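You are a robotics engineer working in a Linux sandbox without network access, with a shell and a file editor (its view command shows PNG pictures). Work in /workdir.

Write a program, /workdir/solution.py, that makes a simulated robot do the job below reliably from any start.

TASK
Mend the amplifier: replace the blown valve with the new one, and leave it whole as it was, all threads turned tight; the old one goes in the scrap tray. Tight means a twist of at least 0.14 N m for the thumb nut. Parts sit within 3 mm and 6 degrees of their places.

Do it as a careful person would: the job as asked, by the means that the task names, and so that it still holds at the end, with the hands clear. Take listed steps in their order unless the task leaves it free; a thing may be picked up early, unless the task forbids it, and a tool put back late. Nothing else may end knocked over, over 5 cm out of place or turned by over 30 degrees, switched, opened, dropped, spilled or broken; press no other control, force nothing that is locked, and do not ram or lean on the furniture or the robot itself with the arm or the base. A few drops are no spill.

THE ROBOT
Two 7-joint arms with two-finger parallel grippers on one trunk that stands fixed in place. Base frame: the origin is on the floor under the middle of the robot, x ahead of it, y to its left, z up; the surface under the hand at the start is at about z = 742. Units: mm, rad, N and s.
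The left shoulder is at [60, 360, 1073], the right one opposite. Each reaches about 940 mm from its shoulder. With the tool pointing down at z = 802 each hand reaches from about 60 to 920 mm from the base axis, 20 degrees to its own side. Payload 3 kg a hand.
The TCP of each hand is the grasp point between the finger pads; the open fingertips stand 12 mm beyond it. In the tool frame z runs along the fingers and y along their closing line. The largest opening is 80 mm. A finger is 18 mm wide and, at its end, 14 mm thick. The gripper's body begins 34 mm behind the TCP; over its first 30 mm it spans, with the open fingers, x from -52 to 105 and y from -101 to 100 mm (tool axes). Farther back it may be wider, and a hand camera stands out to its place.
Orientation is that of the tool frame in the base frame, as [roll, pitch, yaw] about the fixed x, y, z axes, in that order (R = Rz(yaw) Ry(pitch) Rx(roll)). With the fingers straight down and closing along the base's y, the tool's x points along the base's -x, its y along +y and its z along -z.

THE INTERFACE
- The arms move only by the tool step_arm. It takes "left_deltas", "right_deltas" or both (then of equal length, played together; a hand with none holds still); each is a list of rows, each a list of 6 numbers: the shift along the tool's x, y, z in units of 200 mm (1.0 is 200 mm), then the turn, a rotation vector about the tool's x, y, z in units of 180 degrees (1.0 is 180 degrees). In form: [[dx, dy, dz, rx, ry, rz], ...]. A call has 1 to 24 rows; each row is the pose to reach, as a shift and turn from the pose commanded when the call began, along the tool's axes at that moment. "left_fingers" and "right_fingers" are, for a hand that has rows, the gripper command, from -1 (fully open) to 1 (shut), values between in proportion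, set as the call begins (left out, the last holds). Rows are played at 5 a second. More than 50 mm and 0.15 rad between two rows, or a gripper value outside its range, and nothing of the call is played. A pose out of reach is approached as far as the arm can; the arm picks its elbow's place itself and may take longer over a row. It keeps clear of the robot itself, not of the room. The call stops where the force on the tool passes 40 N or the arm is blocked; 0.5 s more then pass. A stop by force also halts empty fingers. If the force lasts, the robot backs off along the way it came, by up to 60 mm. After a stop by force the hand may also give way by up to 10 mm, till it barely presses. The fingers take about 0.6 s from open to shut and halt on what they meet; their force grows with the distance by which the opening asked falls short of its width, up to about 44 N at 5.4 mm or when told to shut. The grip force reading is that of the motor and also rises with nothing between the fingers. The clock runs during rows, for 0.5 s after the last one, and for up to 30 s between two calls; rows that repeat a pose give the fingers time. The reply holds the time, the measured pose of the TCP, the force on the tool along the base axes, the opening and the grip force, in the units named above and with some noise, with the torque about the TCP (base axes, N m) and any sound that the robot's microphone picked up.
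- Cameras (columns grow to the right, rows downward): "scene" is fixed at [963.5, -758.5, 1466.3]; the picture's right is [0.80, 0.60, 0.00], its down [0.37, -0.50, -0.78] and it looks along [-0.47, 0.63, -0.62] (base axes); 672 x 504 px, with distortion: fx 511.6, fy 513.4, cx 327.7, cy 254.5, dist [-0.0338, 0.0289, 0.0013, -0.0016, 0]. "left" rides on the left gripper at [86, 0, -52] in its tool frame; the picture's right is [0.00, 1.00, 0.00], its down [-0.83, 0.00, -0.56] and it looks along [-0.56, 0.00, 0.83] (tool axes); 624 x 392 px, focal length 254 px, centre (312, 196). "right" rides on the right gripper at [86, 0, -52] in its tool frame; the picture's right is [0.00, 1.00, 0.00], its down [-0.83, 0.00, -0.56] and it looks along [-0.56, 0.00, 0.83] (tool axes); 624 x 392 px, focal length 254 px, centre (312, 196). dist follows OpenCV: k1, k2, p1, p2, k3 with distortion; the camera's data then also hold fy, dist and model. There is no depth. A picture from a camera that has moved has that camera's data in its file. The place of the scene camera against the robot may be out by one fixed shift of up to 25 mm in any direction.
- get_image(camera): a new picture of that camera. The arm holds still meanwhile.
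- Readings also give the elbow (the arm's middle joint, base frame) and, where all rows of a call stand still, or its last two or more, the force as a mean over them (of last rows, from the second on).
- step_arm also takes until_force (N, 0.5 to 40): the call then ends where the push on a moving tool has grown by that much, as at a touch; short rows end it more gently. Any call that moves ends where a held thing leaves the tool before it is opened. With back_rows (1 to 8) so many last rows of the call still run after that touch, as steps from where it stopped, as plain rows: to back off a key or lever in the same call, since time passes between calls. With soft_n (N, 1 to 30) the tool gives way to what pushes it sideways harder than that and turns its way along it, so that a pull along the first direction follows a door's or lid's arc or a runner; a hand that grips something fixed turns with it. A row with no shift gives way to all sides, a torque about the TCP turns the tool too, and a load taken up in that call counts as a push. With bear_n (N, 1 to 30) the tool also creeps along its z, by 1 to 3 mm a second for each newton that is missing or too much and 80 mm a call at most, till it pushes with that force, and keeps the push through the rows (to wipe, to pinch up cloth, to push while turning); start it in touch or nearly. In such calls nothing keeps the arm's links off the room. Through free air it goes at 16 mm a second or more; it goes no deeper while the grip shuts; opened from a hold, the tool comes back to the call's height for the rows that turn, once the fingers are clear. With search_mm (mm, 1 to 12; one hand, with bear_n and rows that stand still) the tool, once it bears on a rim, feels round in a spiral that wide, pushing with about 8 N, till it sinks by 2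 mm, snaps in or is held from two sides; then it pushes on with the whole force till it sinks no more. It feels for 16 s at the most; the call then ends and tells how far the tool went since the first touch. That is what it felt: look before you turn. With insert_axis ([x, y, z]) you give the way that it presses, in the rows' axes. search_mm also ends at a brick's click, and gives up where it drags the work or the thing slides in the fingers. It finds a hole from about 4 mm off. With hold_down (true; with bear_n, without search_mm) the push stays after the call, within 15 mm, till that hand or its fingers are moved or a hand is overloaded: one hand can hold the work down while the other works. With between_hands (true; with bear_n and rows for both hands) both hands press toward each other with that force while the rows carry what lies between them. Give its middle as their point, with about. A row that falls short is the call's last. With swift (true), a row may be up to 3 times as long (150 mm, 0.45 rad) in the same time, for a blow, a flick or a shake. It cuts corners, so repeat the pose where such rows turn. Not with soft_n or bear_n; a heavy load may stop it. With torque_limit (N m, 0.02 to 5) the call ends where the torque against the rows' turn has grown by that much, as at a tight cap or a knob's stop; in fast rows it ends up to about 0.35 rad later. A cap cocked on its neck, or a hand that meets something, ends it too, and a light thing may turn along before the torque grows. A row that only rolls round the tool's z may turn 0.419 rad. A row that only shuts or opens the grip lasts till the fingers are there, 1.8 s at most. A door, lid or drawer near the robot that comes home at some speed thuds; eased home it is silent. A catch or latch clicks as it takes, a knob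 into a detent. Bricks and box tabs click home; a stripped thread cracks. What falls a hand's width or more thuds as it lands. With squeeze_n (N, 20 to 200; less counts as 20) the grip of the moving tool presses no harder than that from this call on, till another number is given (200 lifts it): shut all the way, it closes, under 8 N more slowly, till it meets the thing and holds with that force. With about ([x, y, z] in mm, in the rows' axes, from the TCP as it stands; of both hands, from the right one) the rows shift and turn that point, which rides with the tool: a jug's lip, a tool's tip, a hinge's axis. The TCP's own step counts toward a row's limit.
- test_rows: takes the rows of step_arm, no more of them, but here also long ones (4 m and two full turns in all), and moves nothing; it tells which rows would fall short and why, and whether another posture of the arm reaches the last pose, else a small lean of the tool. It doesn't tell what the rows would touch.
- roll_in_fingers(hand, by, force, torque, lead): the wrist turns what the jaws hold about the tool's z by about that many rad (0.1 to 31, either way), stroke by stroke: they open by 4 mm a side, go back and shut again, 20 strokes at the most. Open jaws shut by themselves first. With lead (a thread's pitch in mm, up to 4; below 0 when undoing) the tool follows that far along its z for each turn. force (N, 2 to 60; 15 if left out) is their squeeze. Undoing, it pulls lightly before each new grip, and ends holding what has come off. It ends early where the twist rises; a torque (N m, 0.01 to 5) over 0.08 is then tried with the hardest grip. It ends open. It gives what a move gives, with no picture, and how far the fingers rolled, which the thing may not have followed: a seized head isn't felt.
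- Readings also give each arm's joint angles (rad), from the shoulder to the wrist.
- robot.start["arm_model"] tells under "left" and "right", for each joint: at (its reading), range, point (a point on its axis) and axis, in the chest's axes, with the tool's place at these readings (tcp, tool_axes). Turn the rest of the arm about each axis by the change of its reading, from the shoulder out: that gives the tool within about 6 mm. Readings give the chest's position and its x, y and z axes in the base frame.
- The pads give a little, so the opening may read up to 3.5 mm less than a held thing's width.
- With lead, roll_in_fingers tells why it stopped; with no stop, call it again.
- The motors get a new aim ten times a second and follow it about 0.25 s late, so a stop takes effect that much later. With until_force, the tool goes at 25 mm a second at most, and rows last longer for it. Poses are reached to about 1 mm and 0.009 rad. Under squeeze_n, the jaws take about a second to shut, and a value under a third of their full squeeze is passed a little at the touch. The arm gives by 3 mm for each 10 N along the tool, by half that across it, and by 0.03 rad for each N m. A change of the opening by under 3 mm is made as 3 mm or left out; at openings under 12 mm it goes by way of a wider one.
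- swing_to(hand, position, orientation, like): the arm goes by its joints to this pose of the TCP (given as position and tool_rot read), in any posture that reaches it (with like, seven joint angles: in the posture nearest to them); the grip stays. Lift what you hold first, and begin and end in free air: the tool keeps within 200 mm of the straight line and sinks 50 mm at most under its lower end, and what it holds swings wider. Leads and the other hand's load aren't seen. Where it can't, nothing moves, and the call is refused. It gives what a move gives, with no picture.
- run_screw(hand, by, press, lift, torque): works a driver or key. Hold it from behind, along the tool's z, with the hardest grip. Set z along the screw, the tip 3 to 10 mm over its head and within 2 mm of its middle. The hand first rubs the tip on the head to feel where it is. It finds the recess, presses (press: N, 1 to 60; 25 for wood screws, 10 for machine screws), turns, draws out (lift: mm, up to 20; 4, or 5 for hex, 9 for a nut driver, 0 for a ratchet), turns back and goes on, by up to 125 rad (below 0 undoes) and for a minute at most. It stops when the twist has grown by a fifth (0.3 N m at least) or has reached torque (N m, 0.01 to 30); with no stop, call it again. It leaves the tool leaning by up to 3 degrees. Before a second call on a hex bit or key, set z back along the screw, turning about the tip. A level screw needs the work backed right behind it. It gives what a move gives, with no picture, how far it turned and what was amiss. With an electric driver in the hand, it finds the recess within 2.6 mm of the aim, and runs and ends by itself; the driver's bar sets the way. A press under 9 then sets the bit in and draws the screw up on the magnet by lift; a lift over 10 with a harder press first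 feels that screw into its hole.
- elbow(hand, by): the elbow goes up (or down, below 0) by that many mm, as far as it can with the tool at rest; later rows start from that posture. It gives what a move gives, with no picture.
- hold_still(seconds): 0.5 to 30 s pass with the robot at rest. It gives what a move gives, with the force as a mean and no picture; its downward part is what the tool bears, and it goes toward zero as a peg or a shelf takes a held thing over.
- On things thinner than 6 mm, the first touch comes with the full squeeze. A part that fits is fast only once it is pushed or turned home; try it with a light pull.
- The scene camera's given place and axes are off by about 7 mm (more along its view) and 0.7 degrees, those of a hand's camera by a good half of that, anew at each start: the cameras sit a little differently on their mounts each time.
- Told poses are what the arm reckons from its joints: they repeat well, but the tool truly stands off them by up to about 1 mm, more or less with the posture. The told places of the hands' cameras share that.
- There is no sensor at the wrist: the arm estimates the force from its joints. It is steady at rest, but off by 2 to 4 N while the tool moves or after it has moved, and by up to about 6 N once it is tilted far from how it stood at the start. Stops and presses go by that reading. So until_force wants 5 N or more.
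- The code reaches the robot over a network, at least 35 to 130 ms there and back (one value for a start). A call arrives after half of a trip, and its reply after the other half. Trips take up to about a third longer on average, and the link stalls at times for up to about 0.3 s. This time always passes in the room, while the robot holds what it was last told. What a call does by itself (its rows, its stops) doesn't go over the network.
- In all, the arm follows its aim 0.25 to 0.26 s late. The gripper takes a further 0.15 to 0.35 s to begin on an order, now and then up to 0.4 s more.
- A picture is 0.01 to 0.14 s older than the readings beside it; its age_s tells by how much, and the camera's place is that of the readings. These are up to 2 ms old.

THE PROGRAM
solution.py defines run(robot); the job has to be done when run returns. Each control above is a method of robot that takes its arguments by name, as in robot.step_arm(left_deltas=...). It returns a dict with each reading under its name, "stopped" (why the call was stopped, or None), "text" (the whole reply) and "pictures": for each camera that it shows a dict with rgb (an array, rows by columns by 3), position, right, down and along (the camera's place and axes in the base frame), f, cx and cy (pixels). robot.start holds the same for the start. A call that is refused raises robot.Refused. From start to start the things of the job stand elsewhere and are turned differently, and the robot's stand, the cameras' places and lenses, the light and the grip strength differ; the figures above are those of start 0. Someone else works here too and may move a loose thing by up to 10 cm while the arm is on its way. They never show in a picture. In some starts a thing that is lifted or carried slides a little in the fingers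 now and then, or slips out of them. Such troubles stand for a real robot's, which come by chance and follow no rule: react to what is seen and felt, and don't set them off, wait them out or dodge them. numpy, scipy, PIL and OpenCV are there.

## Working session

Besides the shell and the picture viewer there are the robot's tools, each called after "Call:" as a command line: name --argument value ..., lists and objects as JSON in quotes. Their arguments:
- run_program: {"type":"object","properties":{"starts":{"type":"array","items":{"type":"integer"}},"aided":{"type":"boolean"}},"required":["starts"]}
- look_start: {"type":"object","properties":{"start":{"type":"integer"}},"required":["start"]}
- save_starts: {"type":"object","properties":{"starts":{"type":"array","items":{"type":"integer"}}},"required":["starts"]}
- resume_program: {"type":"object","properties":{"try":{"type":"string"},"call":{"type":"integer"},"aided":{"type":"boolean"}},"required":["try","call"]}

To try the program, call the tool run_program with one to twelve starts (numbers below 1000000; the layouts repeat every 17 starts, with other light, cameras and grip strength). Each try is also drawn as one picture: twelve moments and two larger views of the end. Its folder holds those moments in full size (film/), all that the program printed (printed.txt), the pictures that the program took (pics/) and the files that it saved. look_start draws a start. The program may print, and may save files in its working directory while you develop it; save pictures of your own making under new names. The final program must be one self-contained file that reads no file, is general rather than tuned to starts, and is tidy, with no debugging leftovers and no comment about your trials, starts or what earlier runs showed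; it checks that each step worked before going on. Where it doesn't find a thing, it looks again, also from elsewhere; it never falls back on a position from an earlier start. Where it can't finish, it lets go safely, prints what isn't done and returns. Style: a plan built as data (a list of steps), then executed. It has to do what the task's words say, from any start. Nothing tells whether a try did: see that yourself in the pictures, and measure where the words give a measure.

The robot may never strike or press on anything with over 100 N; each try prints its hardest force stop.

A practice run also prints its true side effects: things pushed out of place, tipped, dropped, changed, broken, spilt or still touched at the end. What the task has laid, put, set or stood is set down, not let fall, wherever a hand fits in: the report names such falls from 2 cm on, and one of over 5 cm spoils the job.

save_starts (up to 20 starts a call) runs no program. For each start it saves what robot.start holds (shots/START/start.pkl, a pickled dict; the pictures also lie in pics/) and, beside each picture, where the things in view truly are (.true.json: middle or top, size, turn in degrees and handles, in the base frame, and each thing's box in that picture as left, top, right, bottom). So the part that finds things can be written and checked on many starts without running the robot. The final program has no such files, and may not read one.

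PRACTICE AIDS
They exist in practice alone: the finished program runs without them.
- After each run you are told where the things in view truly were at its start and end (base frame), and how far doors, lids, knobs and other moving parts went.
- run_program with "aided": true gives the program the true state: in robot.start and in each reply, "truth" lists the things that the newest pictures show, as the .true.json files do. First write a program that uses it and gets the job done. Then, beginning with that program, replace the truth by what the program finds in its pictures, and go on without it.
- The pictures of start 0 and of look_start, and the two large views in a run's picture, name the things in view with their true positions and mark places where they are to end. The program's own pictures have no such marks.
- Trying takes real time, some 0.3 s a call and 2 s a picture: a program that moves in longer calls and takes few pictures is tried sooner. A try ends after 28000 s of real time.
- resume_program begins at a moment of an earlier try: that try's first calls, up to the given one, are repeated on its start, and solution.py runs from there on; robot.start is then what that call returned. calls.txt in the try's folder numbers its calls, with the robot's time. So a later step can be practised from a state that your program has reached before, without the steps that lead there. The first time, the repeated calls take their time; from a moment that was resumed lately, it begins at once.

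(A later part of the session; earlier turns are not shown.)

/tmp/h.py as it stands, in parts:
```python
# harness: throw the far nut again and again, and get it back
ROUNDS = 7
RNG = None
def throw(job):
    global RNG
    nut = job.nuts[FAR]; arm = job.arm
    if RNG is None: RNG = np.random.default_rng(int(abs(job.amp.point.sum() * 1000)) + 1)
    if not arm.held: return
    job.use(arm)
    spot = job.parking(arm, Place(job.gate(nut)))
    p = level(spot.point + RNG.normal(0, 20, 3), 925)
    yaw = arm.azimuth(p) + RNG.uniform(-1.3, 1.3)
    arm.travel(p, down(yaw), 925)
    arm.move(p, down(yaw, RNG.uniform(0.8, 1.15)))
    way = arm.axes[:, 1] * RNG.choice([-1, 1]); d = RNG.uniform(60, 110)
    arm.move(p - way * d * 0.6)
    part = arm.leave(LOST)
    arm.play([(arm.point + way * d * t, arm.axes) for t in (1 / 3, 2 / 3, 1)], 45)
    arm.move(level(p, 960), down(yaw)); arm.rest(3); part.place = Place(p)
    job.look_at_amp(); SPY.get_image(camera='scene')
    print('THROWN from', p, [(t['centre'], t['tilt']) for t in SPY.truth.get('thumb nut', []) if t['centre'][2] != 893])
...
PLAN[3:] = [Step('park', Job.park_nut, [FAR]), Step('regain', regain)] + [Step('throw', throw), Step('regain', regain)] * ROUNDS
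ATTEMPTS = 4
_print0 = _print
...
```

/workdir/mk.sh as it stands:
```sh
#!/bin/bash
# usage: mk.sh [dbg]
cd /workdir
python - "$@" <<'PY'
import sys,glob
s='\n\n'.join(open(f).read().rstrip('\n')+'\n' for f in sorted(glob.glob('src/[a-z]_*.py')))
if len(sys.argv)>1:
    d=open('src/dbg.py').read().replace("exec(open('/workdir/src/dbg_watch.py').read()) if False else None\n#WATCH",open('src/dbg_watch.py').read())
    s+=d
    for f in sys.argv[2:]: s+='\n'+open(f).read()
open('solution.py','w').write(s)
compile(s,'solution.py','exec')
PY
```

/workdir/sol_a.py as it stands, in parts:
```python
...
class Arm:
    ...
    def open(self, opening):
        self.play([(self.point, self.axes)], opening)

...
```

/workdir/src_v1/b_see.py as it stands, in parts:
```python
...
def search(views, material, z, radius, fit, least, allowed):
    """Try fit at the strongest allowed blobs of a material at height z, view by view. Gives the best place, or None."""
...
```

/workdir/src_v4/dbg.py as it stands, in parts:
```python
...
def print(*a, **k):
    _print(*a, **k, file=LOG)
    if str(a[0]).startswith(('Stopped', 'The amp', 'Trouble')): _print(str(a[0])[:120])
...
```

View /workdir/v/a.png

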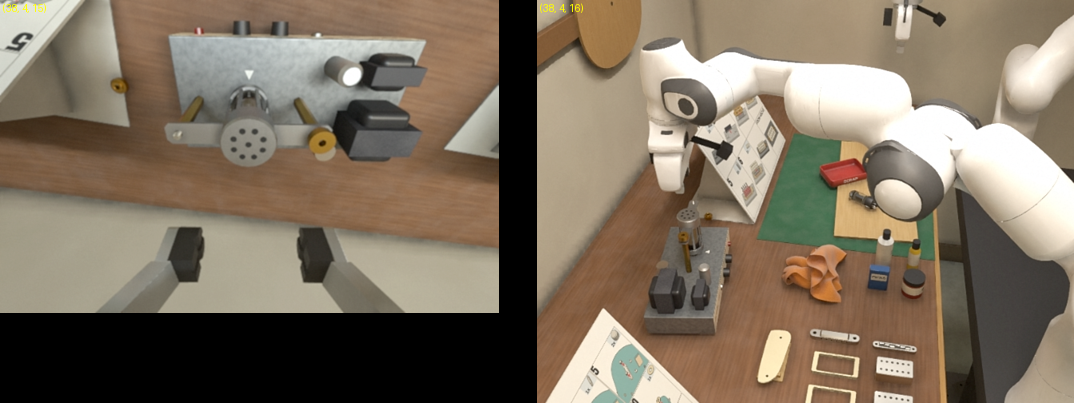

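```bash
cd /workdir; sed -i 's/d = RNG.uniform(60, 110)/d = RNG.uniform(5, 45)/; s/RNG.uniform(0.8, 1.15)/RNG.uniform(0.4, 1.15)/; s/^ATTEMPTS = 4/ATTEMPTS = 3/; s/^ROUNDS = 7/ROUNDS = 9/' dev/h1.py; sed 's/@SEED@/2/' dev/h1.py > /tmp/h.py; ./mk.sh dbg /tmp/h.py; cat > dev/th.sh <<'E'
#!/bin/bash
# th.sh RUN : summary of a throwing-harness run
cd /workdir; python - "$1" <<'PY'
import glob,re,sys,ast,numpy as np
for f in sorted(glob.glob(f'runs/{sys.argv[1]}_start*/log.txt')):
    out=[]
    for l in open(f):
        if l.startswith('THROWN'):
            p=np.array([float(x) for x in re.search(r'\[([^\]]*)\]',l).group(1).split()]); t=ast.literal_eval(l[l.index('] [')+2:])
            out.append(f'\n   {tuple(int(v) for v in t[0][0])} t{t[0][1]} d{np.hypot(*(np.array(t[0][0][:2])-p[:2])):.0f} ' if t else '\n   ? ')
        elif l.startswith('   !!'): out.append('!'+l.split(' |')[0].split(None,2)[2][:34]+';')
        elif '] grasp ' in l and out: out.append('g')
        elif l.startswith('Stopped'): out.append(' STOPPED')
    rows=''.join(out).split('\n')
    print(f.split('/')[1], len(rows)-1,'throws; d:',' '.join(re.search(r' d(\d+)',r).group(1) for r in rows[1:] if ' d' in r))
    for r in rows:
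        if '!' in r: print(r)
PY
E
chmod +x dev/th.sh
```

```text
(no output)
```

Call:
run_program --starts '[1,2,4,6,7,9,10,14]' --aided true

```text
start 1: the program ran to its end; ended at 1456 s after 923 calls; force stops 0; side effects: none; picture: runs/039_start1/film.png
truly, at the start (base frame, mm): valve amplifier middle [756.0, 161.0, 817.0], turned -78.0 degrees; valve cage middle [774.0, 111.0, 856.0], turned -78.0 degrees; new valve middle [523.0, -326.0, 765.0], turned -88.0 degrees; thumb nut middle [761.0, 172.0, 893.0], turned -78.0 degrees; thumb nut middle [786.0, 51.0, 893.0], turned -78.0 degrees; blown valve middle [774.0, 111.0, 842.0], turned -78.0 degrees; scrap tray top [410.0, -284.0, 754.0], turned 31.0 degrees; leaflet middle [799.0, -280.0, 873.0], turned -90.0 degrees; plywood job board middle [437.0, -282.0, 754.0], turned -95.0 degrees; orange duster middle [520.0, 82.0, 762.0], its own corners [[569.0, 114.0, 741.0], [595.0, 42.0, 743.0], [475.0, 112.0, 771.0], [455.0, 155.0, 741.0]], 20% lying open; scrap tray middle [410.0, -284.0, 762.0], turned 31.0 degrees; tailpiece middle [457.0, 255.0, 747.0], turned -90.0 degrees; pick tin middle [378.0, 95.0, 770.0], turned -90.0 degrees; finger guard middle [566.0, 328.0, 755.0], turned -90.0 degrees; polish bottle middle [370.0, 20.0, 792.0], turned -90.0 degrees; pickup ring middle [447.0, 321.0, 744.0], turned -90.0 degrees
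truly, at the end (base frame, mm): valve amplifier middle [755.0, 160.0, 817.0], turned -79.0 degrees; valve cage middle [772.0, 111.0, 856.0], turned -79.0 degrees; new valve middle [523.0, -326.0, 765.0], turned -88.0 degrees; thumb nut middle [760.0, 171.0, 893.0], turned -79.0 degrees; thumb nut middle [701.0, -26.0, 746.0], turned -166.0 degrees; blown valve middle [772.0, 111.0, 842.0], turned -79.0 degrees; scrap tray top [410.0, -284.0, 754.0], turned 31.0 degrees; pickup ring middle [447.0, 397.0, 744.0], turned -90.0 degrees; covered pickup middle [335.0, 321.0, 753.0], turned -90.0 degrees; scrap tray middle [410.0, -284.0, 762.0], turned 31.0 degrees; pickup ring middle [447.0, 321.0, 744.0], turned -90.0 degrees; plywood job board middle [437.0, -282.0, 754.0], turned -95.0 degrees; maple caddy middle [435.0, -658.0, 753.0], turned -90.0 degrees; bridge middle [335.0, 260.0, 746.0], turned -90.0 degrees; finger guard middle [566.0, 328.0, 755.0], turned -90.0 degrees; tailpiece middle [457.0, 255.0, 747.0], turned -90.0 degrees
Stopped

start 2: the program ran to its end; ended at 1281 s after 810 calls; force stops 0; side effects: none; picture: runs/039_start2/film.png
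truly, at the start (base frame, mm): valve amplifier middle [754.0, 33.0, 817.0], turned -125.0 degrees; valve cage middle [730.0, -13.0, 856.0], turned -125.0 degrees; new valve middle [419.0, -395.0, 765.0], turned -30.0 degrees; thumb nut middle [765.0, 38.0, 893.0], turned -125.0 degrees; thumb nut middle [695.0, -64.0, 893.0], turned -125.0 degrees; blown valve middle [730.0, -13.0, 842.0], turned -125.0 degrees; scrap tray top [575.0, -537.0, 752.0], turned -9.0 degrees; finger guard middle [566.0, 128.0, 755.0], turned -90.0 degrees; guard rest middle [567.0, 130.0, 747.0], turned -90.0 degrees; polish bottle middle [370.0, -180.0, 792.0], turned -90.0 degrees; pickup ring middle [447.0, 197.0, 744.0], turned -90.0 degrees; pickup ring middle [447.0, 121.0, 744.0], turned -90.0 degrees; tailpiece middle [457.0, 55.0, 747.0], turned -90.0 degrees; fret oil bottle middle [301.0, -180.0, 783.0], turned -90.0 degrees; orange duster middle [520.0, -118.0, 762.0], its own corners [[569.0, -86.0, 741.0], [595.0, -158.0, 743.0], [475.0, -88.0, 771.0], [455.0, -45.0, 741.0]], 20% lying open; pick tin middle [378.0, -105.0, 770.0], turned -90.0 degrees
truly, at the end (base frame, mm): valve amplifier middle [754.0, 33.0, 817.0], turned -125.0 degrees; valve cage middle [730.0, -13.0, 856.0], turned -125.0 degrees; new valve middle [419.0, -395.0, 765.0], turned -30.0 degrees; thumb nut middle [667.0, 43.0, 746.0], turned 19.0 degrees; thumb nut middle [695.0, -64.0, 893.0], turned -125.0 degrees; blown valve middle [730.0, -13.0, 842.0], turned -125.0 degrees; scrap tray top [575.0, -537.0, 752.0], turned -9.0 degrees; plywood job board middle [455.0, -475.0, 754.0], turned -91.0 degrees; scrap tray middle [576.0, -537.0, 760.0], turned -9.0 degrees; polish bottle middle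 [370.0, -180.0, 792.0], turned -90.0 degrees; fret oil bottle middle [301.0, -180.0, 783.0], turned -90.0 degrees
Stopped

start 4: the program ran to its end; ended at 562 s after 350 calls; force stops 0; side effects: none; picture: runs/039_start4/film.png
truly, at the start (base frame, mm): valve amplifier middle [785.0, 164.0, 817.0], turned -80.0 degrees; valve cage middle [801.0, 114.0, 856.0], turned -80.0 degrees; new valve middle [432.0, -194.0, 765.0], turned 53.0 degrees; thumb nut middle [790.0, 175.0, 893.0], turned -80.0 degrees; thumb nut middle [812.0, 53.0, 893.0], turned -80.0 degrees; blown valve middle [801.0, 114.0, 842.0], turned -80.0 degrees; scrap tray top [498.0, -317.0, 754.0], turned -147.0 degrees; finger guard middle [566.0, 329.0, 755.0], turned -90.0 degrees; guard rest middle [567.0, 330.0, 747.0], turned -90.0 degrees; pickup ring middle [447.0, 321.0, 744.0], turned -90.0 degrees; tailpiece middle [457.0, 255.0, 747.0], turned -90.0 degrees; pickup ring middle [447.0, 397.0, 744.0], turned -90.0 degrees; orange duster middle [520.0, 82.0, 762.0], its own corners [[569.0, 114.0, 741.0], [595.0, 42.0, 743.0], [475.0, 112.0, 771.0], [455.0, 155.0, 741.0]], 20% lying open; covered pickup middle [335.0, 321.0, 753.0], turned -90.0 degrees; scrap tray middle [498.0, -317.0, 762.0], turned -147.0 degrees; leaflet middle [799.0, -280.0, 873.0], turned -90.0 degrees
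truly, at the end (base frame, mm): valve amplifier middle [784.0, 163.0, 817.0], turned -80.0 degrees; valve cage middle [800.0, 113.0, 856.0], turned -80.0 degrees; new valve middle [432.0, -194.0, 765.0], turned 53.0 degrees; thumb nut middle [789.0, 174.0, 893.0], turned -80.0 degrees; thumb nut middle [724.0, -61.0, 748.0], turned -129.0 degrees; blown valve middle [800.0, 113.0, 842.0], turned -80.0 degrees; scrap tray top [498.0, -317.0, 754.0], turned -147.0 degrees; pickup ring middle [447.0, 397.0, 744.0], turned -90.0 degrees; covered pickup middle [335.0, 321.0, 753.0], turned -90.0 degrees; pickup ring middle [447.0, 321.0, 744.0], turned -90.0 degrees; scrap tray middle [498.0, -317.0, 762.0], turned -147.0 degrees; plywood job board middle [406.0, -289.0, 754.0], turned -86.0 degrees; maple caddy middle [435.0, -658.0, 753.0], turned -90.0 degrees; bridge middle [335.0, 260.0, 746.0], turned -90.0 degrees; finger guard middle [566.0, 329.0, 755.0], turned -90.0 degrees; tailpiece middle [457.0, 255.0, 747.0], turned -90.0 degrees
Stopped

start 6: the program ran to its end; ended at 839 s after 525 calls; force stops 0; side effects: none; picture: runs/039_start6/film.png
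truly, at the start (base frame, mm): valve amplifier middle [760.0, 212.0, 817.0], turned -82.0 degrees; valve cage middle [774.0, 161.0, 856.0], turned -82.0 degrees; new valve middle [582.0, -348.0, 762.0], turned 77.0 degrees; thumb nut middle [765.0, 223.0, 893.0], turned -82.0 degrees; thumb nut middle [782.0, 100.0, 893.0], turned -82.0 degrees; blown valve middle [774.0, 161.0, 842.0], turned -82.0 degrees; scrap tray top [524.0, -178.0, 754.0], turned -21.0 degrees; finger guard middle [616.0, 278.0, 755.0], turned -90.0 degrees; scrap tray middle [524.0, -178.0, 762.0], turned -21.0 degrees; guard rest middle [617.0, 280.0, 747.0], turned -90.0 degrees; pickup ring middle [497.0, 271.0, 744.0], turned -90.0 degrees; pickup ring middle [497.0, 347.0, 744.0], turned -90.0 degrees; tailpiece middle [507.0, 205.0, 747.0], turned -90.0 degrees; polish bottle middle [420.0, -30.0, 792.0], turned -90.0 degrees; plywood job board middle [461.0, -317.0, 754.0], turned -90.0 degrees; fret oil bottle middle [351.0, -30.0, 783.0], turned -90.0 degrees
truly, at the end (base frame, mm): valve amplifier middle [759.0, 211.0, 817.0], turned -83.0 degrees; valve cage middle [772.0, 161.0, 856.0], turned -83.0 degrees; new valve middle [582.0, -348.0, 762.0], turned 77.0 degrees; thumb nut middle [765.0, 222.0, 893.0], turned -83.0 degrees; thumb nut middle [682.0, 131.0, 746.0], turned -163.0 degrees; blown valve middle [773.0, 161.0, 842.0], turned -83.0 degrees; scrap tray top [524.0, -178.0, 754.0], turned -21.0 degrees; plywood job board middle [461.0, -317.0, 754.0], turned -90.0 degrees; pickup ring middle [497.0, 347.0, 744.0], turned -90.0 degrees; covered pickup middle [385.0, 271.0, 753.0], turned -90.0 degrees; pickup ring middle [497.0, 271.0, 744.0], turned -90.0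 degrees; bridge middle [385.0, 210.0, 746.0], turned -90.0 degrees; maple caddy middle [485.0, -708.0, 753.0], turned -90.0 degrees
Stopped

start 7: the program ran to its end; ended at 399 s after 253 calls; force stops 0; side effects: none; picture: runs/039_start7/film.png
truly, at the start (base frame, mm): valve amplifier middle [786.0, -107.0, 817.0], turned -107.0 degrees; valve cage middle [778.0, -159.0, 856.0], turned -107.0 degrees; new valve middle [373.0, -698.0, 765.0], turned 114.0 degrees; thumb nut middle [796.0, -99.0, 893.0], turned -107.0 degrees; thumb nut middle [760.0, -218.0, 893.0], turned -107.0 degrees; blown valve middle [778.0, -159.0, 842.0], turned -107.0 degrees; scrap tray top [485.0, -553.0, 754.0], turned 176.0 degrees; tailpiece middle [457.0, -45.0, 747.0], turned -90.0 degrees; finger guard middle [566.0, 29.0, 755.0], turned -90.0 degrees; pickup ring middle [447.0, 21.0, 744.0], turned -90.0 degrees; guard rest middle [567.0, 30.0, 747.0], turned -90.0 degrees; pickup ring middle [447.0, 97.0, 744.0], turned -90.0 degrees; covered pickup middle [335.0, 21.0, 753.0], turned -90.0 degrees; bridge middle [335.0, -40.0, 746.0], turned -90.0 degrees; pick tin middle [378.0, -205.0, 770.0], turned -90.0 degrees; orange duster middle [520.0, -218.0, 762.0], its own corners [[569.0, -186.0, 741.0], [595.0, -258.0, 743.0], [475.0, -188.0, 771.0], [455.0, -145.0, 741.0]], 20% lying open
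truly, at the end (base frame, mm): valve amplifier middle [786.0, -107.0, 817.0], turned -107.0 degrees; valve cage middle [778.0, -159.0, 856.0], turned -107.0 degrees; new valve middle [373.0, -698.0, 765.0], turned 114.0 degrees; thumb nut middle [700.0, -89.0, 746.0], turned 92.0 degrees; thumb nut middle [760.0, -218.0, 893.0], turned -107.0 degrees; blown valve middle [778.0, -159.0, 842.0], turned -107.0 degrees; scrap tray top [485.0, -553.0, 754.0], turned 176.0 degrees; polish bottle middle [370.0, -280.0, 792.0], turned -90.0 degrees; scrap tray middle [485.0, -553.0, 762.0], turned 176.0 degrees; plywood job board middle [413.0, -590.0, 754.0], turned -92.0 degrees; fret oil bottle middle [301.0, -280.0, 783.0], turned -90.0 degrees; pick tin middle [378.0, -205.0, 770.0], turned -90.0 degrees; wax jar middle [301.0, -205.0, 765.0], turned -90.0 degrees; orange duster middle [520.0, -218.0, 762.0], its own corners [[569.0, -186.0, 741.0], [595.0, -258.0, 743.0], [475.0, -188.0, 771.0], [455.0, -145.0, 741.0]], 20% lying open
Stopped

start 9: the program ran to its end; ended at 560 s after 351 calls; force stops 0; side effects: none; picture: runs/039_start9/film.png
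truly, at the start (base frame, mm): valve amplifier middle [777.0, -51.0, 817.0], turned -79.0 degrees; valve cage middle [794.0, -101.0, 856.0], turned -79.0 degrees; new valve middle [473.0, -523.0, 765.0], turned 81.0 degrees; thumb nut middle [782.0, -40.0, 893.0], turned -79.0 degrees; thumb nut middle [805.0, -162.0, 893.0], turned -79.0 degrees; blown valve middle [794.0, -101.0, 842.0], turned -79.0 degrees; scrap tray top [460.0, -653.0, 754.0], turned -162.0 degrees; polish bottle middle [420.0, -230.0, 792.0], turned -90.0 degrees; fret oil bottle middle [351.0, -230.0, 783.0], turned -90.0 degrees; finger guard middle [616.0, 79.0, 755.0], turned -90.0 degrees; guard rest middle [617.0, 80.0, 747.0], turned -90.0 degrees; pick tin middle [428.0, -155.0, 770.0], turned -90.0 degrees; plywood job board middle [559.0, -535.0, 754.0], turned -84.0 degrees; pickup ring middle [497.0, 147.0, 744.0], turned -90.0 degrees; orange duster middle [570.0, -168.0, 762.0], its own corners [[619.0, -136.0, 741.0], [645.0, -208.0, 743.0], [525.0, -138.0, 771.0], [505.0, -95.0, 741.0]], 20% lying open; pickup ring middle [497.0, 71.0, 744.0], turned -90.0 degrees
truly, at the end (base frame, mm): valve amplifier middle [777.0, -51.0, 817.0], turned -79.0 degrees; valve cage middle [794.0, -101.0, 856.0], turned -79.0 degrees; new valve middle [473.0, -523.0, 765.0], turned 81.0 degrees; thumb nut middle [627.0, 27.0, 747.0], turned -22.0 degrees; thumb nut middle [806.0, -162.0, 893.0], turned -79.0 degrees; blown valve middle [794.0, -101.0, 842.0], turned -79.0 degrees; scrap tray top [460.0, -653.0, 754.0], turned -162.0 degrees; scrap tray middle [460.0, -653.0, 761.0], turned -162.0 degrees; polish bottle middle [420.0, -230.0, 792.0], turned -90.0 degrees; plywood job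 board middle [559.0, -535.0, 754.0], turned -84.0 degrees; fret oil bottle middle [351.0, -230.0, 783.0], turned -90.0 degrees
Stopped

start 10: the program ran to its end; ended at 448 s after 290 calls; force stops 0; side effects: pressed on wallx- with the arm or base; picture: runs/039_start10/film.png
truly, at the start (base frame, mm): valve amplifier middle [740.0, 276.0, 817.0], turned -67.0 degrees; valve cage middle [766.0, 231.0, 856.0], turned -67.0 degrees; new valve middle [398.0, -292.0, 765.0], turned 57.0 degrees; thumb nut middle [742.0, 288.0, 893.0], turned -67.0 degrees; thumb nut middle [790.0, 174.0, 893.0], turned -67.0 degrees; blown valve middle [766.0, 231.0, 842.0], turned -67.0 degrees; scrap tray top [359.0, -142.0, 754.0], turned -136.0 degrees; scrap tray middle [359.0, -142.0, 762.0], turned -136.0 degrees; polish bottle middle [370.0, 120.0, 792.0], turned -90.0 degrees; pick tin middle [378.0, 195.0, 770.0], turned -90.0 degrees; plywood job board middle [428.0, -168.0, 754.0], turned -87.0 degrees; tailpiece middle [457.0, 355.0, 747.0], turned -90.0 degrees; fret oil bottle middle [301.0, 120.0, 783.0], turned -90.0 degrees; orange duster middle [520.0, 182.0, 762.0], its own corners [[569.0, 214.0, 741.0], [595.0, 142.0, 743.0], [475.0, 212.0, 771.0], [455.0, 255.0, 741.0]], 20% lying open; wax jar middle [301.0, 195.0, 765.0], turned -90.0 degrees; bridge middle [335.0, 360.0, 746.0], turned -90.0 degrees
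truly, at the end (base frame, mm): valve amplifier middle [740.0, 276.0, 817.0], turned -67.0 degrees; valve cage middle [766.0, 231.0, 856.0], turned -67.0 degrees; new valve middle [398.0, -292.0, 765.0], turned 57.0 degrees; thumb nut middle [742.0, 288.0, 893.0], turned -67.0 degrees; thumb nut middle [628.0, -135.0, 748.0], turned 151.0 degrees; blown valve middle [766.0, 231.0, 842.0], turned -67.0 degrees; scrap tray top [359.0, -142.0, 754.0], turned -136.0 degrees; scrap tray middle [359.0, -142.0, 762.0], turned -136.0 degrees; plywood job board middle [428.0, -168.0, 754.0], turned -87.0 degrees; covered pickup middle [335.0, 421.0, 753.0], turned -90.0 degrees; pickup ring middle [447.0, 497.0, 744.0], turned -90.0 degrees; pickup ring middle [447.0, 421.0, 744.0], turned -90.0 degrees; bridge middle [335.0, 360.0, 746.0], turned -90.0 degrees; tailpiece middle [457.0, 355.0, 747.0], turned -90.0 degrees; finger guard middle [566.0, 428.0, 755.0], turned -90.0 degrees; guard rest middle [567.0, 430.0, 747.0], turned -90.0 degrees
Stopped

start 14: the program ran to its end; ended at 716 s after 432 calls; force stops 0; side effects: gh tailpiece was pushed out of place; picture: runs/039_start14/film.png
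truly, at the start (base frame, mm): valve amplifier middle [747.0, -21.0, 817.0], turned -94.0 degrees; valve cage middle [750.0, -73.0, 856.0], turned -94.0 degrees; new valve middle [371.0, -578.0, 765.0], turned -114.0 degrees; thumb nut middle [755.0, -11.0, 893.0], turned -94.0 degrees; thumb nut middle [746.0, -135.0, 893.0], turned -94.0 degrees; blown valve middle [750.0, -73.0, 842.0], turned -94.0 degrees; scrap tray top [542.0, -398.0, 754.0], turned 39.0 degrees; polish bottle middle [420.0, -230.0, 792.0], turned -90.0 degrees; fret oil bottle middle [351.0, -230.0, 783.0], turned -90.0 degrees; pick tin middle [428.0, -155.0, 770.0], turned -90.0 degrees; finger guard middle [616.0, 78.0, 755.0], turned -90.0 degrees; wax jar middle [351.0, -155.0, 765.0], turned -90.0 degrees; guard rest middle [617.0, 80.0, 747.0], turned -90.0 degrees; pickup ring middle [497.0, 71.0, 744.0], turned -90.0 degrees; orange duster middle [570.0, -168.0, 762.0], its own corners [[619.0, -136.0, 741.0], [645.0, -208.0, 743.0], [525.0, -138.0, 771.0], [505.0, -95.0, 741.0]], 20% lying open; pickup ring middle [497.0, 147.0, 744.0], turned -90.0 degrees
truly, at the end (base frame, mm): valve amplifier middle [747.0, -21.0, 817.0], turned -94.0 degrees; valve cage middle [750.0, -73.0, 856.0], turned -94.0 degrees; new valve middle [371.0, -578.0, 765.0], turned -114.0 degrees; thumb nut middle [458.0, -85.0, 750.0], turned 100.0 degrees; thumb nut middle [746.0, -135.0, 893.0], turned -94.0 degrees; blown valve middle [750.0, -73.0, 842.0], turned -94.0 degrees; scrap tray top [542.0, -398.0, 754.0], turned 39.0 degrees; plywood job board middle [451.0, -526.0, 754.0], turned -90.0 degrees; scrap tray middle [542.0, -398.0, 762.0], turned 39.0 degrees; polish bottle middle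 [420.0, -230.0, 792.0], turned -90.0 degrees; fret oil bottle middle [351.0, -230.0, 783.0], turned -90.0 degrees
Stopped
```

```bash
cd /workdir && cp sol_a.py solution.py && ./mk.sh && cmp solution.py sol_a.py && echo same && wc -l solution.py && cat dev/th.sh && cat dev/h1.py
```

```text
same
1838 solution.py
#!/bin/bash
# th.sh RUN : summary of a throwing-harness run
cd /workdir; python - "$1" <<'PY'
import glob,re,sys,ast,numpy as np
for f in sorted(glob.glob(f'runs/{sys.argv[1]}_start*/log.txt')):
    out=[]
    for l in open(f):
        if l.startswith('THROWN'):
            p=np.array([float(x) for x in re.search(r'\[([^\]]*)\]',l).group(1).split()]); t=ast.literal_eval(l[l.index('] [')+2:])
            out.append(f'\n   {tuple(int(v) for v in t[0][0])} t{t[0][1]} d{np.hypot(*(np.array(t[0][0][:2])-p[:2])):.0f} ' if t else '\n   ? ')
        elif l.startswith('   !!'): out.append('!'+l.split(' |')[0].split(None,2)[2][:34]+';')
        elif '] grasp ' in l and out: out.append('g')
        elif l.startswith('Stopped'): out.append(' STOPPED')
    rows=''.join(out).split('\n')
    print(f.split('/')[1], len(rows)-1,'throws; d:',' '.join(re.search(r' d(\d+)',r).group(1) for r in rows[1:] if ' d' in r))
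    for r in rows:
        if '!' in r: print(r)
PY
# harness: throw the far nut again and again, and get it back
ROUNDS = 9
RNG = None
def throw(job):
    global RNG
    nut = job.nuts[FAR]; arm = job.arm
    if RNG is None: RNG = np.random.default_rng(int(abs(job.amp.point.sum() * 1000)) + @SEED@)
    if not arm.held: return
    job.use(arm)
    spot = job.parking(arm, Place(job.gate(nut)))
    p = level(spot.point + RNG.normal(0, 20, 3), 925)
    yaw = arm.azimuth(p) + RNG.uniform(-1.3, 1.3)
    arm.travel(p, down(yaw), 925)
    arm.move(p, down(yaw, RNG.uniform(0.4, 1.15)))
    way = arm.axes[:, 1] * RNG.choice([-1, 1]); d = RNG.uniform(5, 45)
    arm.move(p - way * d * 0.6)
    part = arm.leave(LOST)
    arm.play([(arm.point + way * d * t, arm.axes) for t in (1 / 3, 2 / 3, 1)], 45)
    arm.move(level(p, 960), down(yaw)); arm.rest(3); part.place = Place(p)
    job.look_at_amp(); SPY.get_image(camera='scene')
    print('THROWN from', p, [(t['centre'], t['tilt']) for t in SPY.truth.get('thumb nut', []) if t['centre'][2] != 893])
def regain(job):
    nut = job.nuts[FAR]
    job.fetch(nut, lambda: job.take_nut(nut), job.suits_nut(nut))
    print('REGAINED')
PLAN[3:] = [Step('park', Job.park_nut, [FAR]), Step('regain', regain)] + [Step('throw', throw), Step('regain', regain)] * ROUNDS
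ATTEMPTS = 3
_print0 = _print
def _print(*a, **k):
    if 'file' in k: _print0(*a, **k)
    elif a[0].startswith('Stopped'): _print0('Stopped')
```

```bash
cd /workdir/dev && ./th.sh 039 2>&1 | head -150
```

```text
039_start1 4 throws; d: 23 19 18 45
   (672, -49, 752) t90 d23 gggggggg!I cannot get a good grip on the th;ggggggg
   (701, -26, 746) t180 d45 !the hand has no room beside the th;!the hand has no room beside the th;!the hand has no room beside the th; STOPPED
039_start10 2 throws; d: 2 236
   (638, -135, 752) t90 d236 g!the right hand was stopped in row ;!the right hand was stopped in row ;!the right hand was stopped in row ; STOPPED
039_start14 2 throws; d: 69 31
   (569, 36, 750) t90 d69 g!the fingers met something on their;gg
   (543, 4, 763) t118 d31 g!the thumb nut met something before;!the thumb nut met something before;g!the fingers met something on their; STOPPED
039_start2 5 throws; d: 73 14 134 70 87
   (667, 43, 746) t0 d87 g!the fingers met something on their;!I cannot find the thumb nut;!I cannot find the thumb nut; STOPPED
039_start4 1 throws; d: 98
   (724, -61, 748) t171 d98 !the hand has no room beside the th;!the hand has no room beside the th;!the hand has no room beside the th; STOPPED
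039_start6 3 throws; d: 87 27 66
   (633, 89, 750) t90 d27 g!the thumb nut slipped out of the l;ggg
   (682, 131, 746) t0 d66 !the hand has no room beside the th;!the hand has no room beside the th;!the hand has no room beside the th; STOPPED
039_start7 1 throws; d: 99
   (700, -89, 746) t180 d99 !the hand has no room beside the th;!the hand has no room beside the th;!the hand has no room beside the th; STOPPED
039_start9 1 throws; d: 80
   (629, 20, 750) t55 d80 g!the fingers met something on their;g!the fingers met something on their;g!the fingers met something on their; STOPPED
```

```bash
cd /workdir && wc -l src/*.py
```

```text
  135 src/a_base.py
  530 src/b_see.py
  235 src/c_arm.py
  160 src/d_grips.py
   87 src/dbg.py
   53 src/dbg_watch.py
  298 src/e_work.py
  470 src/f_job.py
 1968 total
```

```bash
cd /workdir && cat src/a_base.py src/c_arm.py
```

```text
"""Replace the blown valve of the amplifier and put the amplifier together again.

Units are mm, rad, N and s in the robot's base frame. The steps of the job are listed in PLAN at the end of the file.
"""
import copy
import itertools
import math
import re
from collections import namedtuple

import cv2
import numpy as np
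from scipy.ndimage import map_coordinates
from scipy.optimize import least_squares
from scipy.spatial.transform import Rotation

X, Y, Z = np.eye(3)
FLAT = np.array([1.0, 1.0, 0.0])
UPRIGHT, LYING, UPSIDE_DOWN = 0.0, math.pi / 2, math.pi
FITTED, HELD, RESTING, LOST = "fitted", "held", "resting", "lost"

# Heights of the working surfaces, and one that clears the other things on the bench.
TABLE, MAT, BOARD, TALLEST = 740.0, 742.0, 750.0, 855.0

# The amplifier. Its frame lies under the socket, with x along the cage's strap and the front towards -y.
DECK, SEATED, STRAP, NUT_TOP, CAGE_TOP = 795.5, 797.0, 887.0, 900.0, 904.0
POST = 62.0
KEY_MARK = np.array([0.0, -32.8, DECK])

# The loose parts. Places on a valve are measured along it from the tip of its spigot.
NUT_HEIGHT, NUT_WIDTH, CAGE_HEIGHT, CAGE_WIDTH, VALVE_LENGTH = 13.0, 22.0, 96.0, 46.0, 89.0
BASE_RADIUS, GLASS_RADIUS, BASE_FROM, BASE_TO = 16.0, 14.5, 14.0, 34.0

# Things on the amplifier to keep clear of, as blocks: the middle of the top, and half the length and the width.
AMP_BLOCKS = [([-52, 0, DECK], [140, 70]), ([0, -77, 780], [88, 8]), ([-99, -41, 849], [12, 12]),
              ([-95, 42, 846], [11, 11]), ([-152, 0, 858], [34, 62]),
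              ([POST, 0, 894], [6, 6]), ([-POST, 0, 894], [6, 6])]
VALVE_BLOCKS = [([0, 0, SEATED + VALVE_LENGTH], [16, 16])]
CAGE_BLOCKS = [([0, 0, CAGE_TOP], [23, 23]), ([0, 0, STRAP], [73, 10])]


class Trouble(Exception):
    """A step did not work out, and has to be taken again."""


class OutOfReach(Trouble):
    """A loose part is hidden, or lies where the hand has no room."""


# ---------------------------------------------------------------------------------------------------- geometry

def turn(vector):
    return Rotation.from_rotvec(vector).as_matrix()


def turn_of(matrix):
    return Rotation.from_matrix(matrix).as_rotvec()


def norm(vector):
    return np.linalg.norm(vector, axis=-1)


def unit(vector):
    return np.asarray(vector, float) / max(np.linalg.norm(vector), 1e-9)


def wrap(angle):
    return (angle + math.pi) % math.tau - math.pi


def heading(angle):
    return np.array([math.cos(angle), math.sin(angle), 0.0])


def bearing(vector):
    return math.atan2(vector[1], vector[0])


def level(point, z):
    return np.asarray(point, float) * FLAT + Z * z


def down(yaw, lean=0.0):
    """Tool axes with the fingers down and the camera looking towards yaw. A lean takes the wrist back from there."""
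    return turn(Z * yaw) @ turn(-Y * lean) @ np.diag([-1.0, 1.0, -1.0])


def grid(centre, half, cell, yaw=0.0):
    """Level points round a centre; the first index runs along yaw."""
    a, b = (np.arange(-round(h / cell), round(h / cell) + 1) * cell for h in np.broadcast_to(half, 2))
    return centre + a[:, None, None] * heading(yaw) + b[None, :, None] * heading(yaw + math.pi / 2)


def ramp(value, zero, one):
    return np.clip((value - zero) / (one - zero), 0, 1).astype(np.float32)


class Place:
    """Where a thing is, how it is turned about the vertical, and how far its top is tilted that way."""

    def __init__(self, point, yaw=0.0, tilt=UPRIGHT):
        self.point, self.yaw, self.tilt = np.asarray(point, float), float(yaw), tilt
        self.axes = np.array([heading(yaw), heading(yaw + math.pi / 2), Z])

    def __call__(self, local):
        return self.point + np.asarray(local, float) @ self.axes

    def local(self, point):
        return (np.asarray(point, float) - self.point) @ self.axes.T

    def axis(self):
        return self.axes[0] * math.sin(self.tilt) + Z * math.cos(self.tilt)

    def apart(self, points):
        return norm((points - self.point) * FLAT)

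    def blocks(self, blocks):
        return [Block(self(top), self.yaw, half, DECK if top[2] > DECK else TABLE) for top, half in blocks]


class Block(Place):
    """An upright box, given by the middle of its top."""

    def __init__(self, top, yaw, half, foot=TABLE):
        super().__init__(top, yaw)
        self.half, self.foot = np.asarray(half, float), foot

    def depth(self, points):
        """How far inside its sides the points lie."""
        return (self.half - np.abs(self.local(points)[..., :2])).min(-1)

    def corners(self, margin=0.0):
        x, y = self.half + margin
        return self(list(itertools.product((-x, x), (-y, y), (margin, self.foot - self.point[2]))))
# ---------------------------------------------------------------------------------------------------- the arms

CLEAR = 1000.0  # at this height of the TCP, whatever it carries passes over the amplifier
NUT_CLEAR = 925.0  # and at this one, a thumb nut
LEAFLETS = 700.0  # beyond this x, tall things stand beside the amplifier
MEETING = np.array([500.0, 0.0, 1030.0])  # where a part's middle is when it changes hands


class Arm:
    """One arm with its gripper and camera. point and axes are the pose that it was last told to take."""

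    def __init__(self, robot, name):
        start, model = robot.start, robot.start["arm_model"][name]
        self.robot, self.name, self.side = robot, name, 1 if name == "left" else -1
        self.reply = start
        self.point, self.axes = self.measured()
        self.shoulder = np.array(start["chest position"]) + np.array(model["point"][1]) @ np.array(start["chest axes"])
        self.roll_range = model["range"][6]
        self.held = self.grip = None  # the part that it carries, and how
        self.gain = 1.0
        self.fix = fit_pads(self.in_tool_frame(start["pictures"][name]))

    def reading(self, name):
        return self.reply[f"{self.name}_{name}"]

    def measured(self):
        axes = Rotation.from_euler("xyz", self.reading("tool_rot")).as_matrix()
        return np.array(self.reading("position"), float), axes

    def yaw(self):
        return bearing(self.axes[:, 1]) - math.pi / 2

    def points_down(self):
        return self.axes[2, 2] < -0.4

    def elbow_aside(self):
        """How far the elbow has wandered from above the arm's line. With a load it is left as it is."""
        return 0.0 if self.held else abs(self.reading("joint angles")[2])

    def heard(self, sound):
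        return any("heard" in line and sound in line for line in self.reply["text"].splitlines())

    def in_tool_frame(self, picture):
        point, axes = self.measured()
        turned = {key: np.asarray(picture[key]) @ axes for key in ("right", "down", "along")}
        return dict(picture, position=(picture["position"] - point) @ axes, **turned)

    def look(self):
        self.rest()
        return View(self.robot.get_image(camera=self.name)["pictures"][self.name], self.fix, self.gain)

    def rest(self, seconds=0.6):
        self.reply = self.robot.hold_still(seconds=seconds)
        self.check_hold()

    # -- what the arm can reach

    def azimuth(self, point):
        return bearing(point - self.shoulder)

    def reaches(self, point, axes, margin=4.0):
        """Whether the wrist, 207 mm behind the TCP and 88 mm aside, comes within the arm's length of the shoulder."""
        way = self.shoulder - point + 207 * axes[:, 2]
        along = way @ axes[:, 2]
        return math.hypot(along, norm(way - along * axes[:, 2]) - 88) <= 719.4 - margin

    def covers(self, points):
        """Whether each point lies in the part of the bench where the arm works with ease."""
        return (norm((points - self.shoulder) * FLAT) < 770) & (points[..., 1] * self.side > -200)

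    def drawn_in(self, point, axes, margin=4.0):
        while not self.reaches(point, axes, margin):
            point = point - heading(self.azimuth(point))
        return point

    def roll_room(self, point, yaw):
        """How far the last joint is from its nearer stop with the fingers down at this yaw."""
        low, high = self.roll_range
        return (high - low) / 2 - abs(wrap(self.side * (yaw - self.azimuth(point)) - (low + high) / 2))

    def can_take(self, point, axes):
        """Ask the robot whether the arm gets to this pose from where it is."""
        poses = self.line(point, axes, 40.0)
        rows = self.rows(poses[::-math.ceil(len(poses) / 12)][::-1])
        return "every row is in reach" in self.robot.test_rows(**{f"{self.name}_deltas": rows})["text"]

    # -- moves

    def rows(self, poses):
        return [np.r_[(point - self.point) @ self.axes / 200, turn_of(self.axes.T @ axes) / math.pi].tolist()
                for point, axes in poses]

    def play(self, poses, opening=None, **options):
        """Go through the poses. Gives True if a push or a twist that was asked for ended the move."""
        if opening is not None:
            options[f"{self.name}_fingers"] = 1 - opening / 40
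        for first in range(0, len(poses), 24):
            batch = poses[first:first + 24]
            self.reply = self.robot.step_arm(**{f"{self.name}_deltas": self.rows(batch)}, **options)
            stopped = self.reply["stopped"]
            if stopped and "row's line" in stopped:
                point, axes = batch[min(int(re.search(r"row (\d+)", stopped).group(1)), len(batch)) - 1]
                way = point - self.point
                share = np.clip((self.measured()[0] - self.point) @ way / max(way @ way, 1e-9), 0, 1)
                self.point, self.axes = self.point + way * share, self.axes @ turn(turn_of(self.axes.T @ axes) * share)
            else:
                self.point, self.axes = self.measured() if stopped else batch[-1]
            self.check_hold(stopped or "")
            if stopped and options.keys() & {"until_force", "torque_limit"}:
                return True
            if stopped:
                raise Trouble(f"the {self.name} hand was {stopped}")
        return False

    def check_hold(self, stopped=""):
        if self.held and (self.reading("grip_width") < self.grip.width - 6 or "left the tool" in stopped):
            part = self.leave(LOST)
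            raise Trouble(f"the {part.kind.name} slipped out of the {self.name} hand")

    def line(self, point, axes, pace):
        """The poses on a straight way, pace mm apart, rolling the way that the last joint allows."""
        normal = np.cross(self.axes[:, 2], axes[:, 2])
        tilt = unit(normal) * math.atan2(norm(normal), self.axes[:, 2] @ axes[:, 2])
        roll = turn_of((turn(tilt) @ self.axes).T @ axes)[2]
        if abs(roll) > 0.5:
            swing = self.azimuth(point) - self.azimuth(self.point)
            joint = self.reading("joint angles")[6] - self.side * (roll + swing)
            roll += self.side * math.tau * round((joint - np.mean(self.roll_range)) / math.tau)
        only_rolls = norm(point - self.point) < 1 and norm(tilt) < 1e-3
        count = math.ceil(max(1e-6, norm(point - self.point) / pace,
                              math.hypot(norm(tilt), roll) / (0.33 if only_rolls else 0.13)))
        return [(self.point + (point - self.point) * t, turn(tilt * t) @ self.axes @ turn(Z * roll * t))
                for t in np.arange(1, count + 1) / count]

    def move(self, point, axes=None, pace=40.0, **options):
        return self.play(self.line(point, self.axes if axes is None else axes, pace), **options)

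    def shift(self, way, pace=10.0, **options):
        return self.move(self.point + way, pace=pace, **options)

    def feel(self, way, forces=(8.0, 10.0)):
        """Shift slowly. Gives whether something pushes back with each of the forces: a single reading may err."""
        goal = self.point + way
        return all(self.move(goal, pace=max(2.0, norm(goal - self.point) / 24), until_force=force) for force in forces)

    def lower(self, z):
        """Go straight down till something bears the tool, at most a little past z. Gives how far above z it ends."""
        for force in (6.0, 8.0):
            self.feel(Z * (z - 7 - self.point[2]), [force])
            above = self.measured()[0][2] - z
            if above < 3:
                break
        return above

    def rise(self, z, pace=12.0):
        """Go straight up as far as the arm's length allows, and inwards from there."""
        if z > self.point[2] + 0.5:
            heights = np.linspace(self.point[2], z, math.ceil((z - self.point[2]) / pace) + 2)[1:]
            self.play([(self.drawn_in(level(self.point, height), self.axes, 1.0), self.axes) for height in heights])

    def settle(self, point, axes=None, pace=25.0):
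        """Go to point, in free air, and take out what the arm misses it by, as it does after it has given way."""
        self.move(point, axes, pace)
        for _ in range(3):
            self.rest()
            reached = self.measured()[0]
            if norm(point - reached) > 12:
                return
            self.point = reached
            if norm((point - reached) * FLAT) < 0.35:
                return
            self.move(point, pace=10.0)

    def travel(self, point, axes, high=CLEAR):
        """Rise to high, cross the bench and come down. A small turn on the spot is made at once."""
        pace = 30.0 if self.held else 45.0
        if norm((point - self.point) * FLAT) > 15 or norm(turn_of(self.axes.T @ axes)) > 0.3:
            self.rise(high, pace)
            start, end = self.point, self.drawn_in(level(point, max(high, point[2])), axes)
            if abs(start[1] - end[1]) > 150:
                for stop in (start, end):
                    if stop[0] > LEAFLETS + 30:
                        self.move(stop - X * (stop[0] - LEAFLETS), pace=pace)
            self.move(end, axes, pace)
        if norm(point - self.point) + norm(self.axes - axes).max() > 1e-3:
            self.move(point, axes, pace)

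    def withdraw(self):
        """Go to the arm's own side, high up and out of the other arm's way."""
        home = np.array([380.0, 470.0 * self.side, 1100.0])
        if self.points_down():
            self.travel(home, down(0.0))
        else:
            self.move(home, down(0.0))
        if self.elbow_aside() > 0.4:
            self.reply = self.robot.swing_to(hand=self.name, position=home.tolist(), orientation=[math.pi, 0, math.pi],
                                             like=[0, -0.7, 0, 2.6, 0, 1.2, -0.3])

    # -- the gripper

    def open(self, opening):
        self.play([(self.point, self.axes)], opening)

    def shut(self, width, force):
        """Shut the fingers. Gives whether they hold something of about this width."""
        self.play([(self.point, self.axes)], 0, squeeze_n=force)
        return width - 3.5 < self.reading("grip_width") < span(width) + 1.5

    def hold(self, part, grip):
        """From now on each move checks that the part is still in the fingers."""
        self.held, self.grip, part.state = part, grip, HELD

    def take(self, part, grip):
        if not self.shut(grip.width, GENTLE if part.kind is NUT else FIRM):
            raise Trouble(f"the {self.name} hand missed the {part.kind.name}")
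        self.hold(part, grip)

    def leave(self, state):
        """Note that the part is no longer carried, and where it is. Gives the part."""
        part, self.held = self.held, None
        part.state, part.place = state, self.grip.place(*self.measured())
        return part

    def release(self, state, spare=10):
        self.leave(state)
        self.open(span(self.grip.width) + spare)

    def back_off(self):
        """Get clear after a trouble, the way that the fingers went in."""
        if not self.held:
            self.open(min(max(self.reading("grip_width") + 14, 40), 80))
        if self.points_down():
            self.rise(min(self.point[2] + 100, CLEAR))
        elif not self.held and norm(self.point - MEETING) < 75:
            self.shift(-70 * self.axes[:, 2], 20.0)
```

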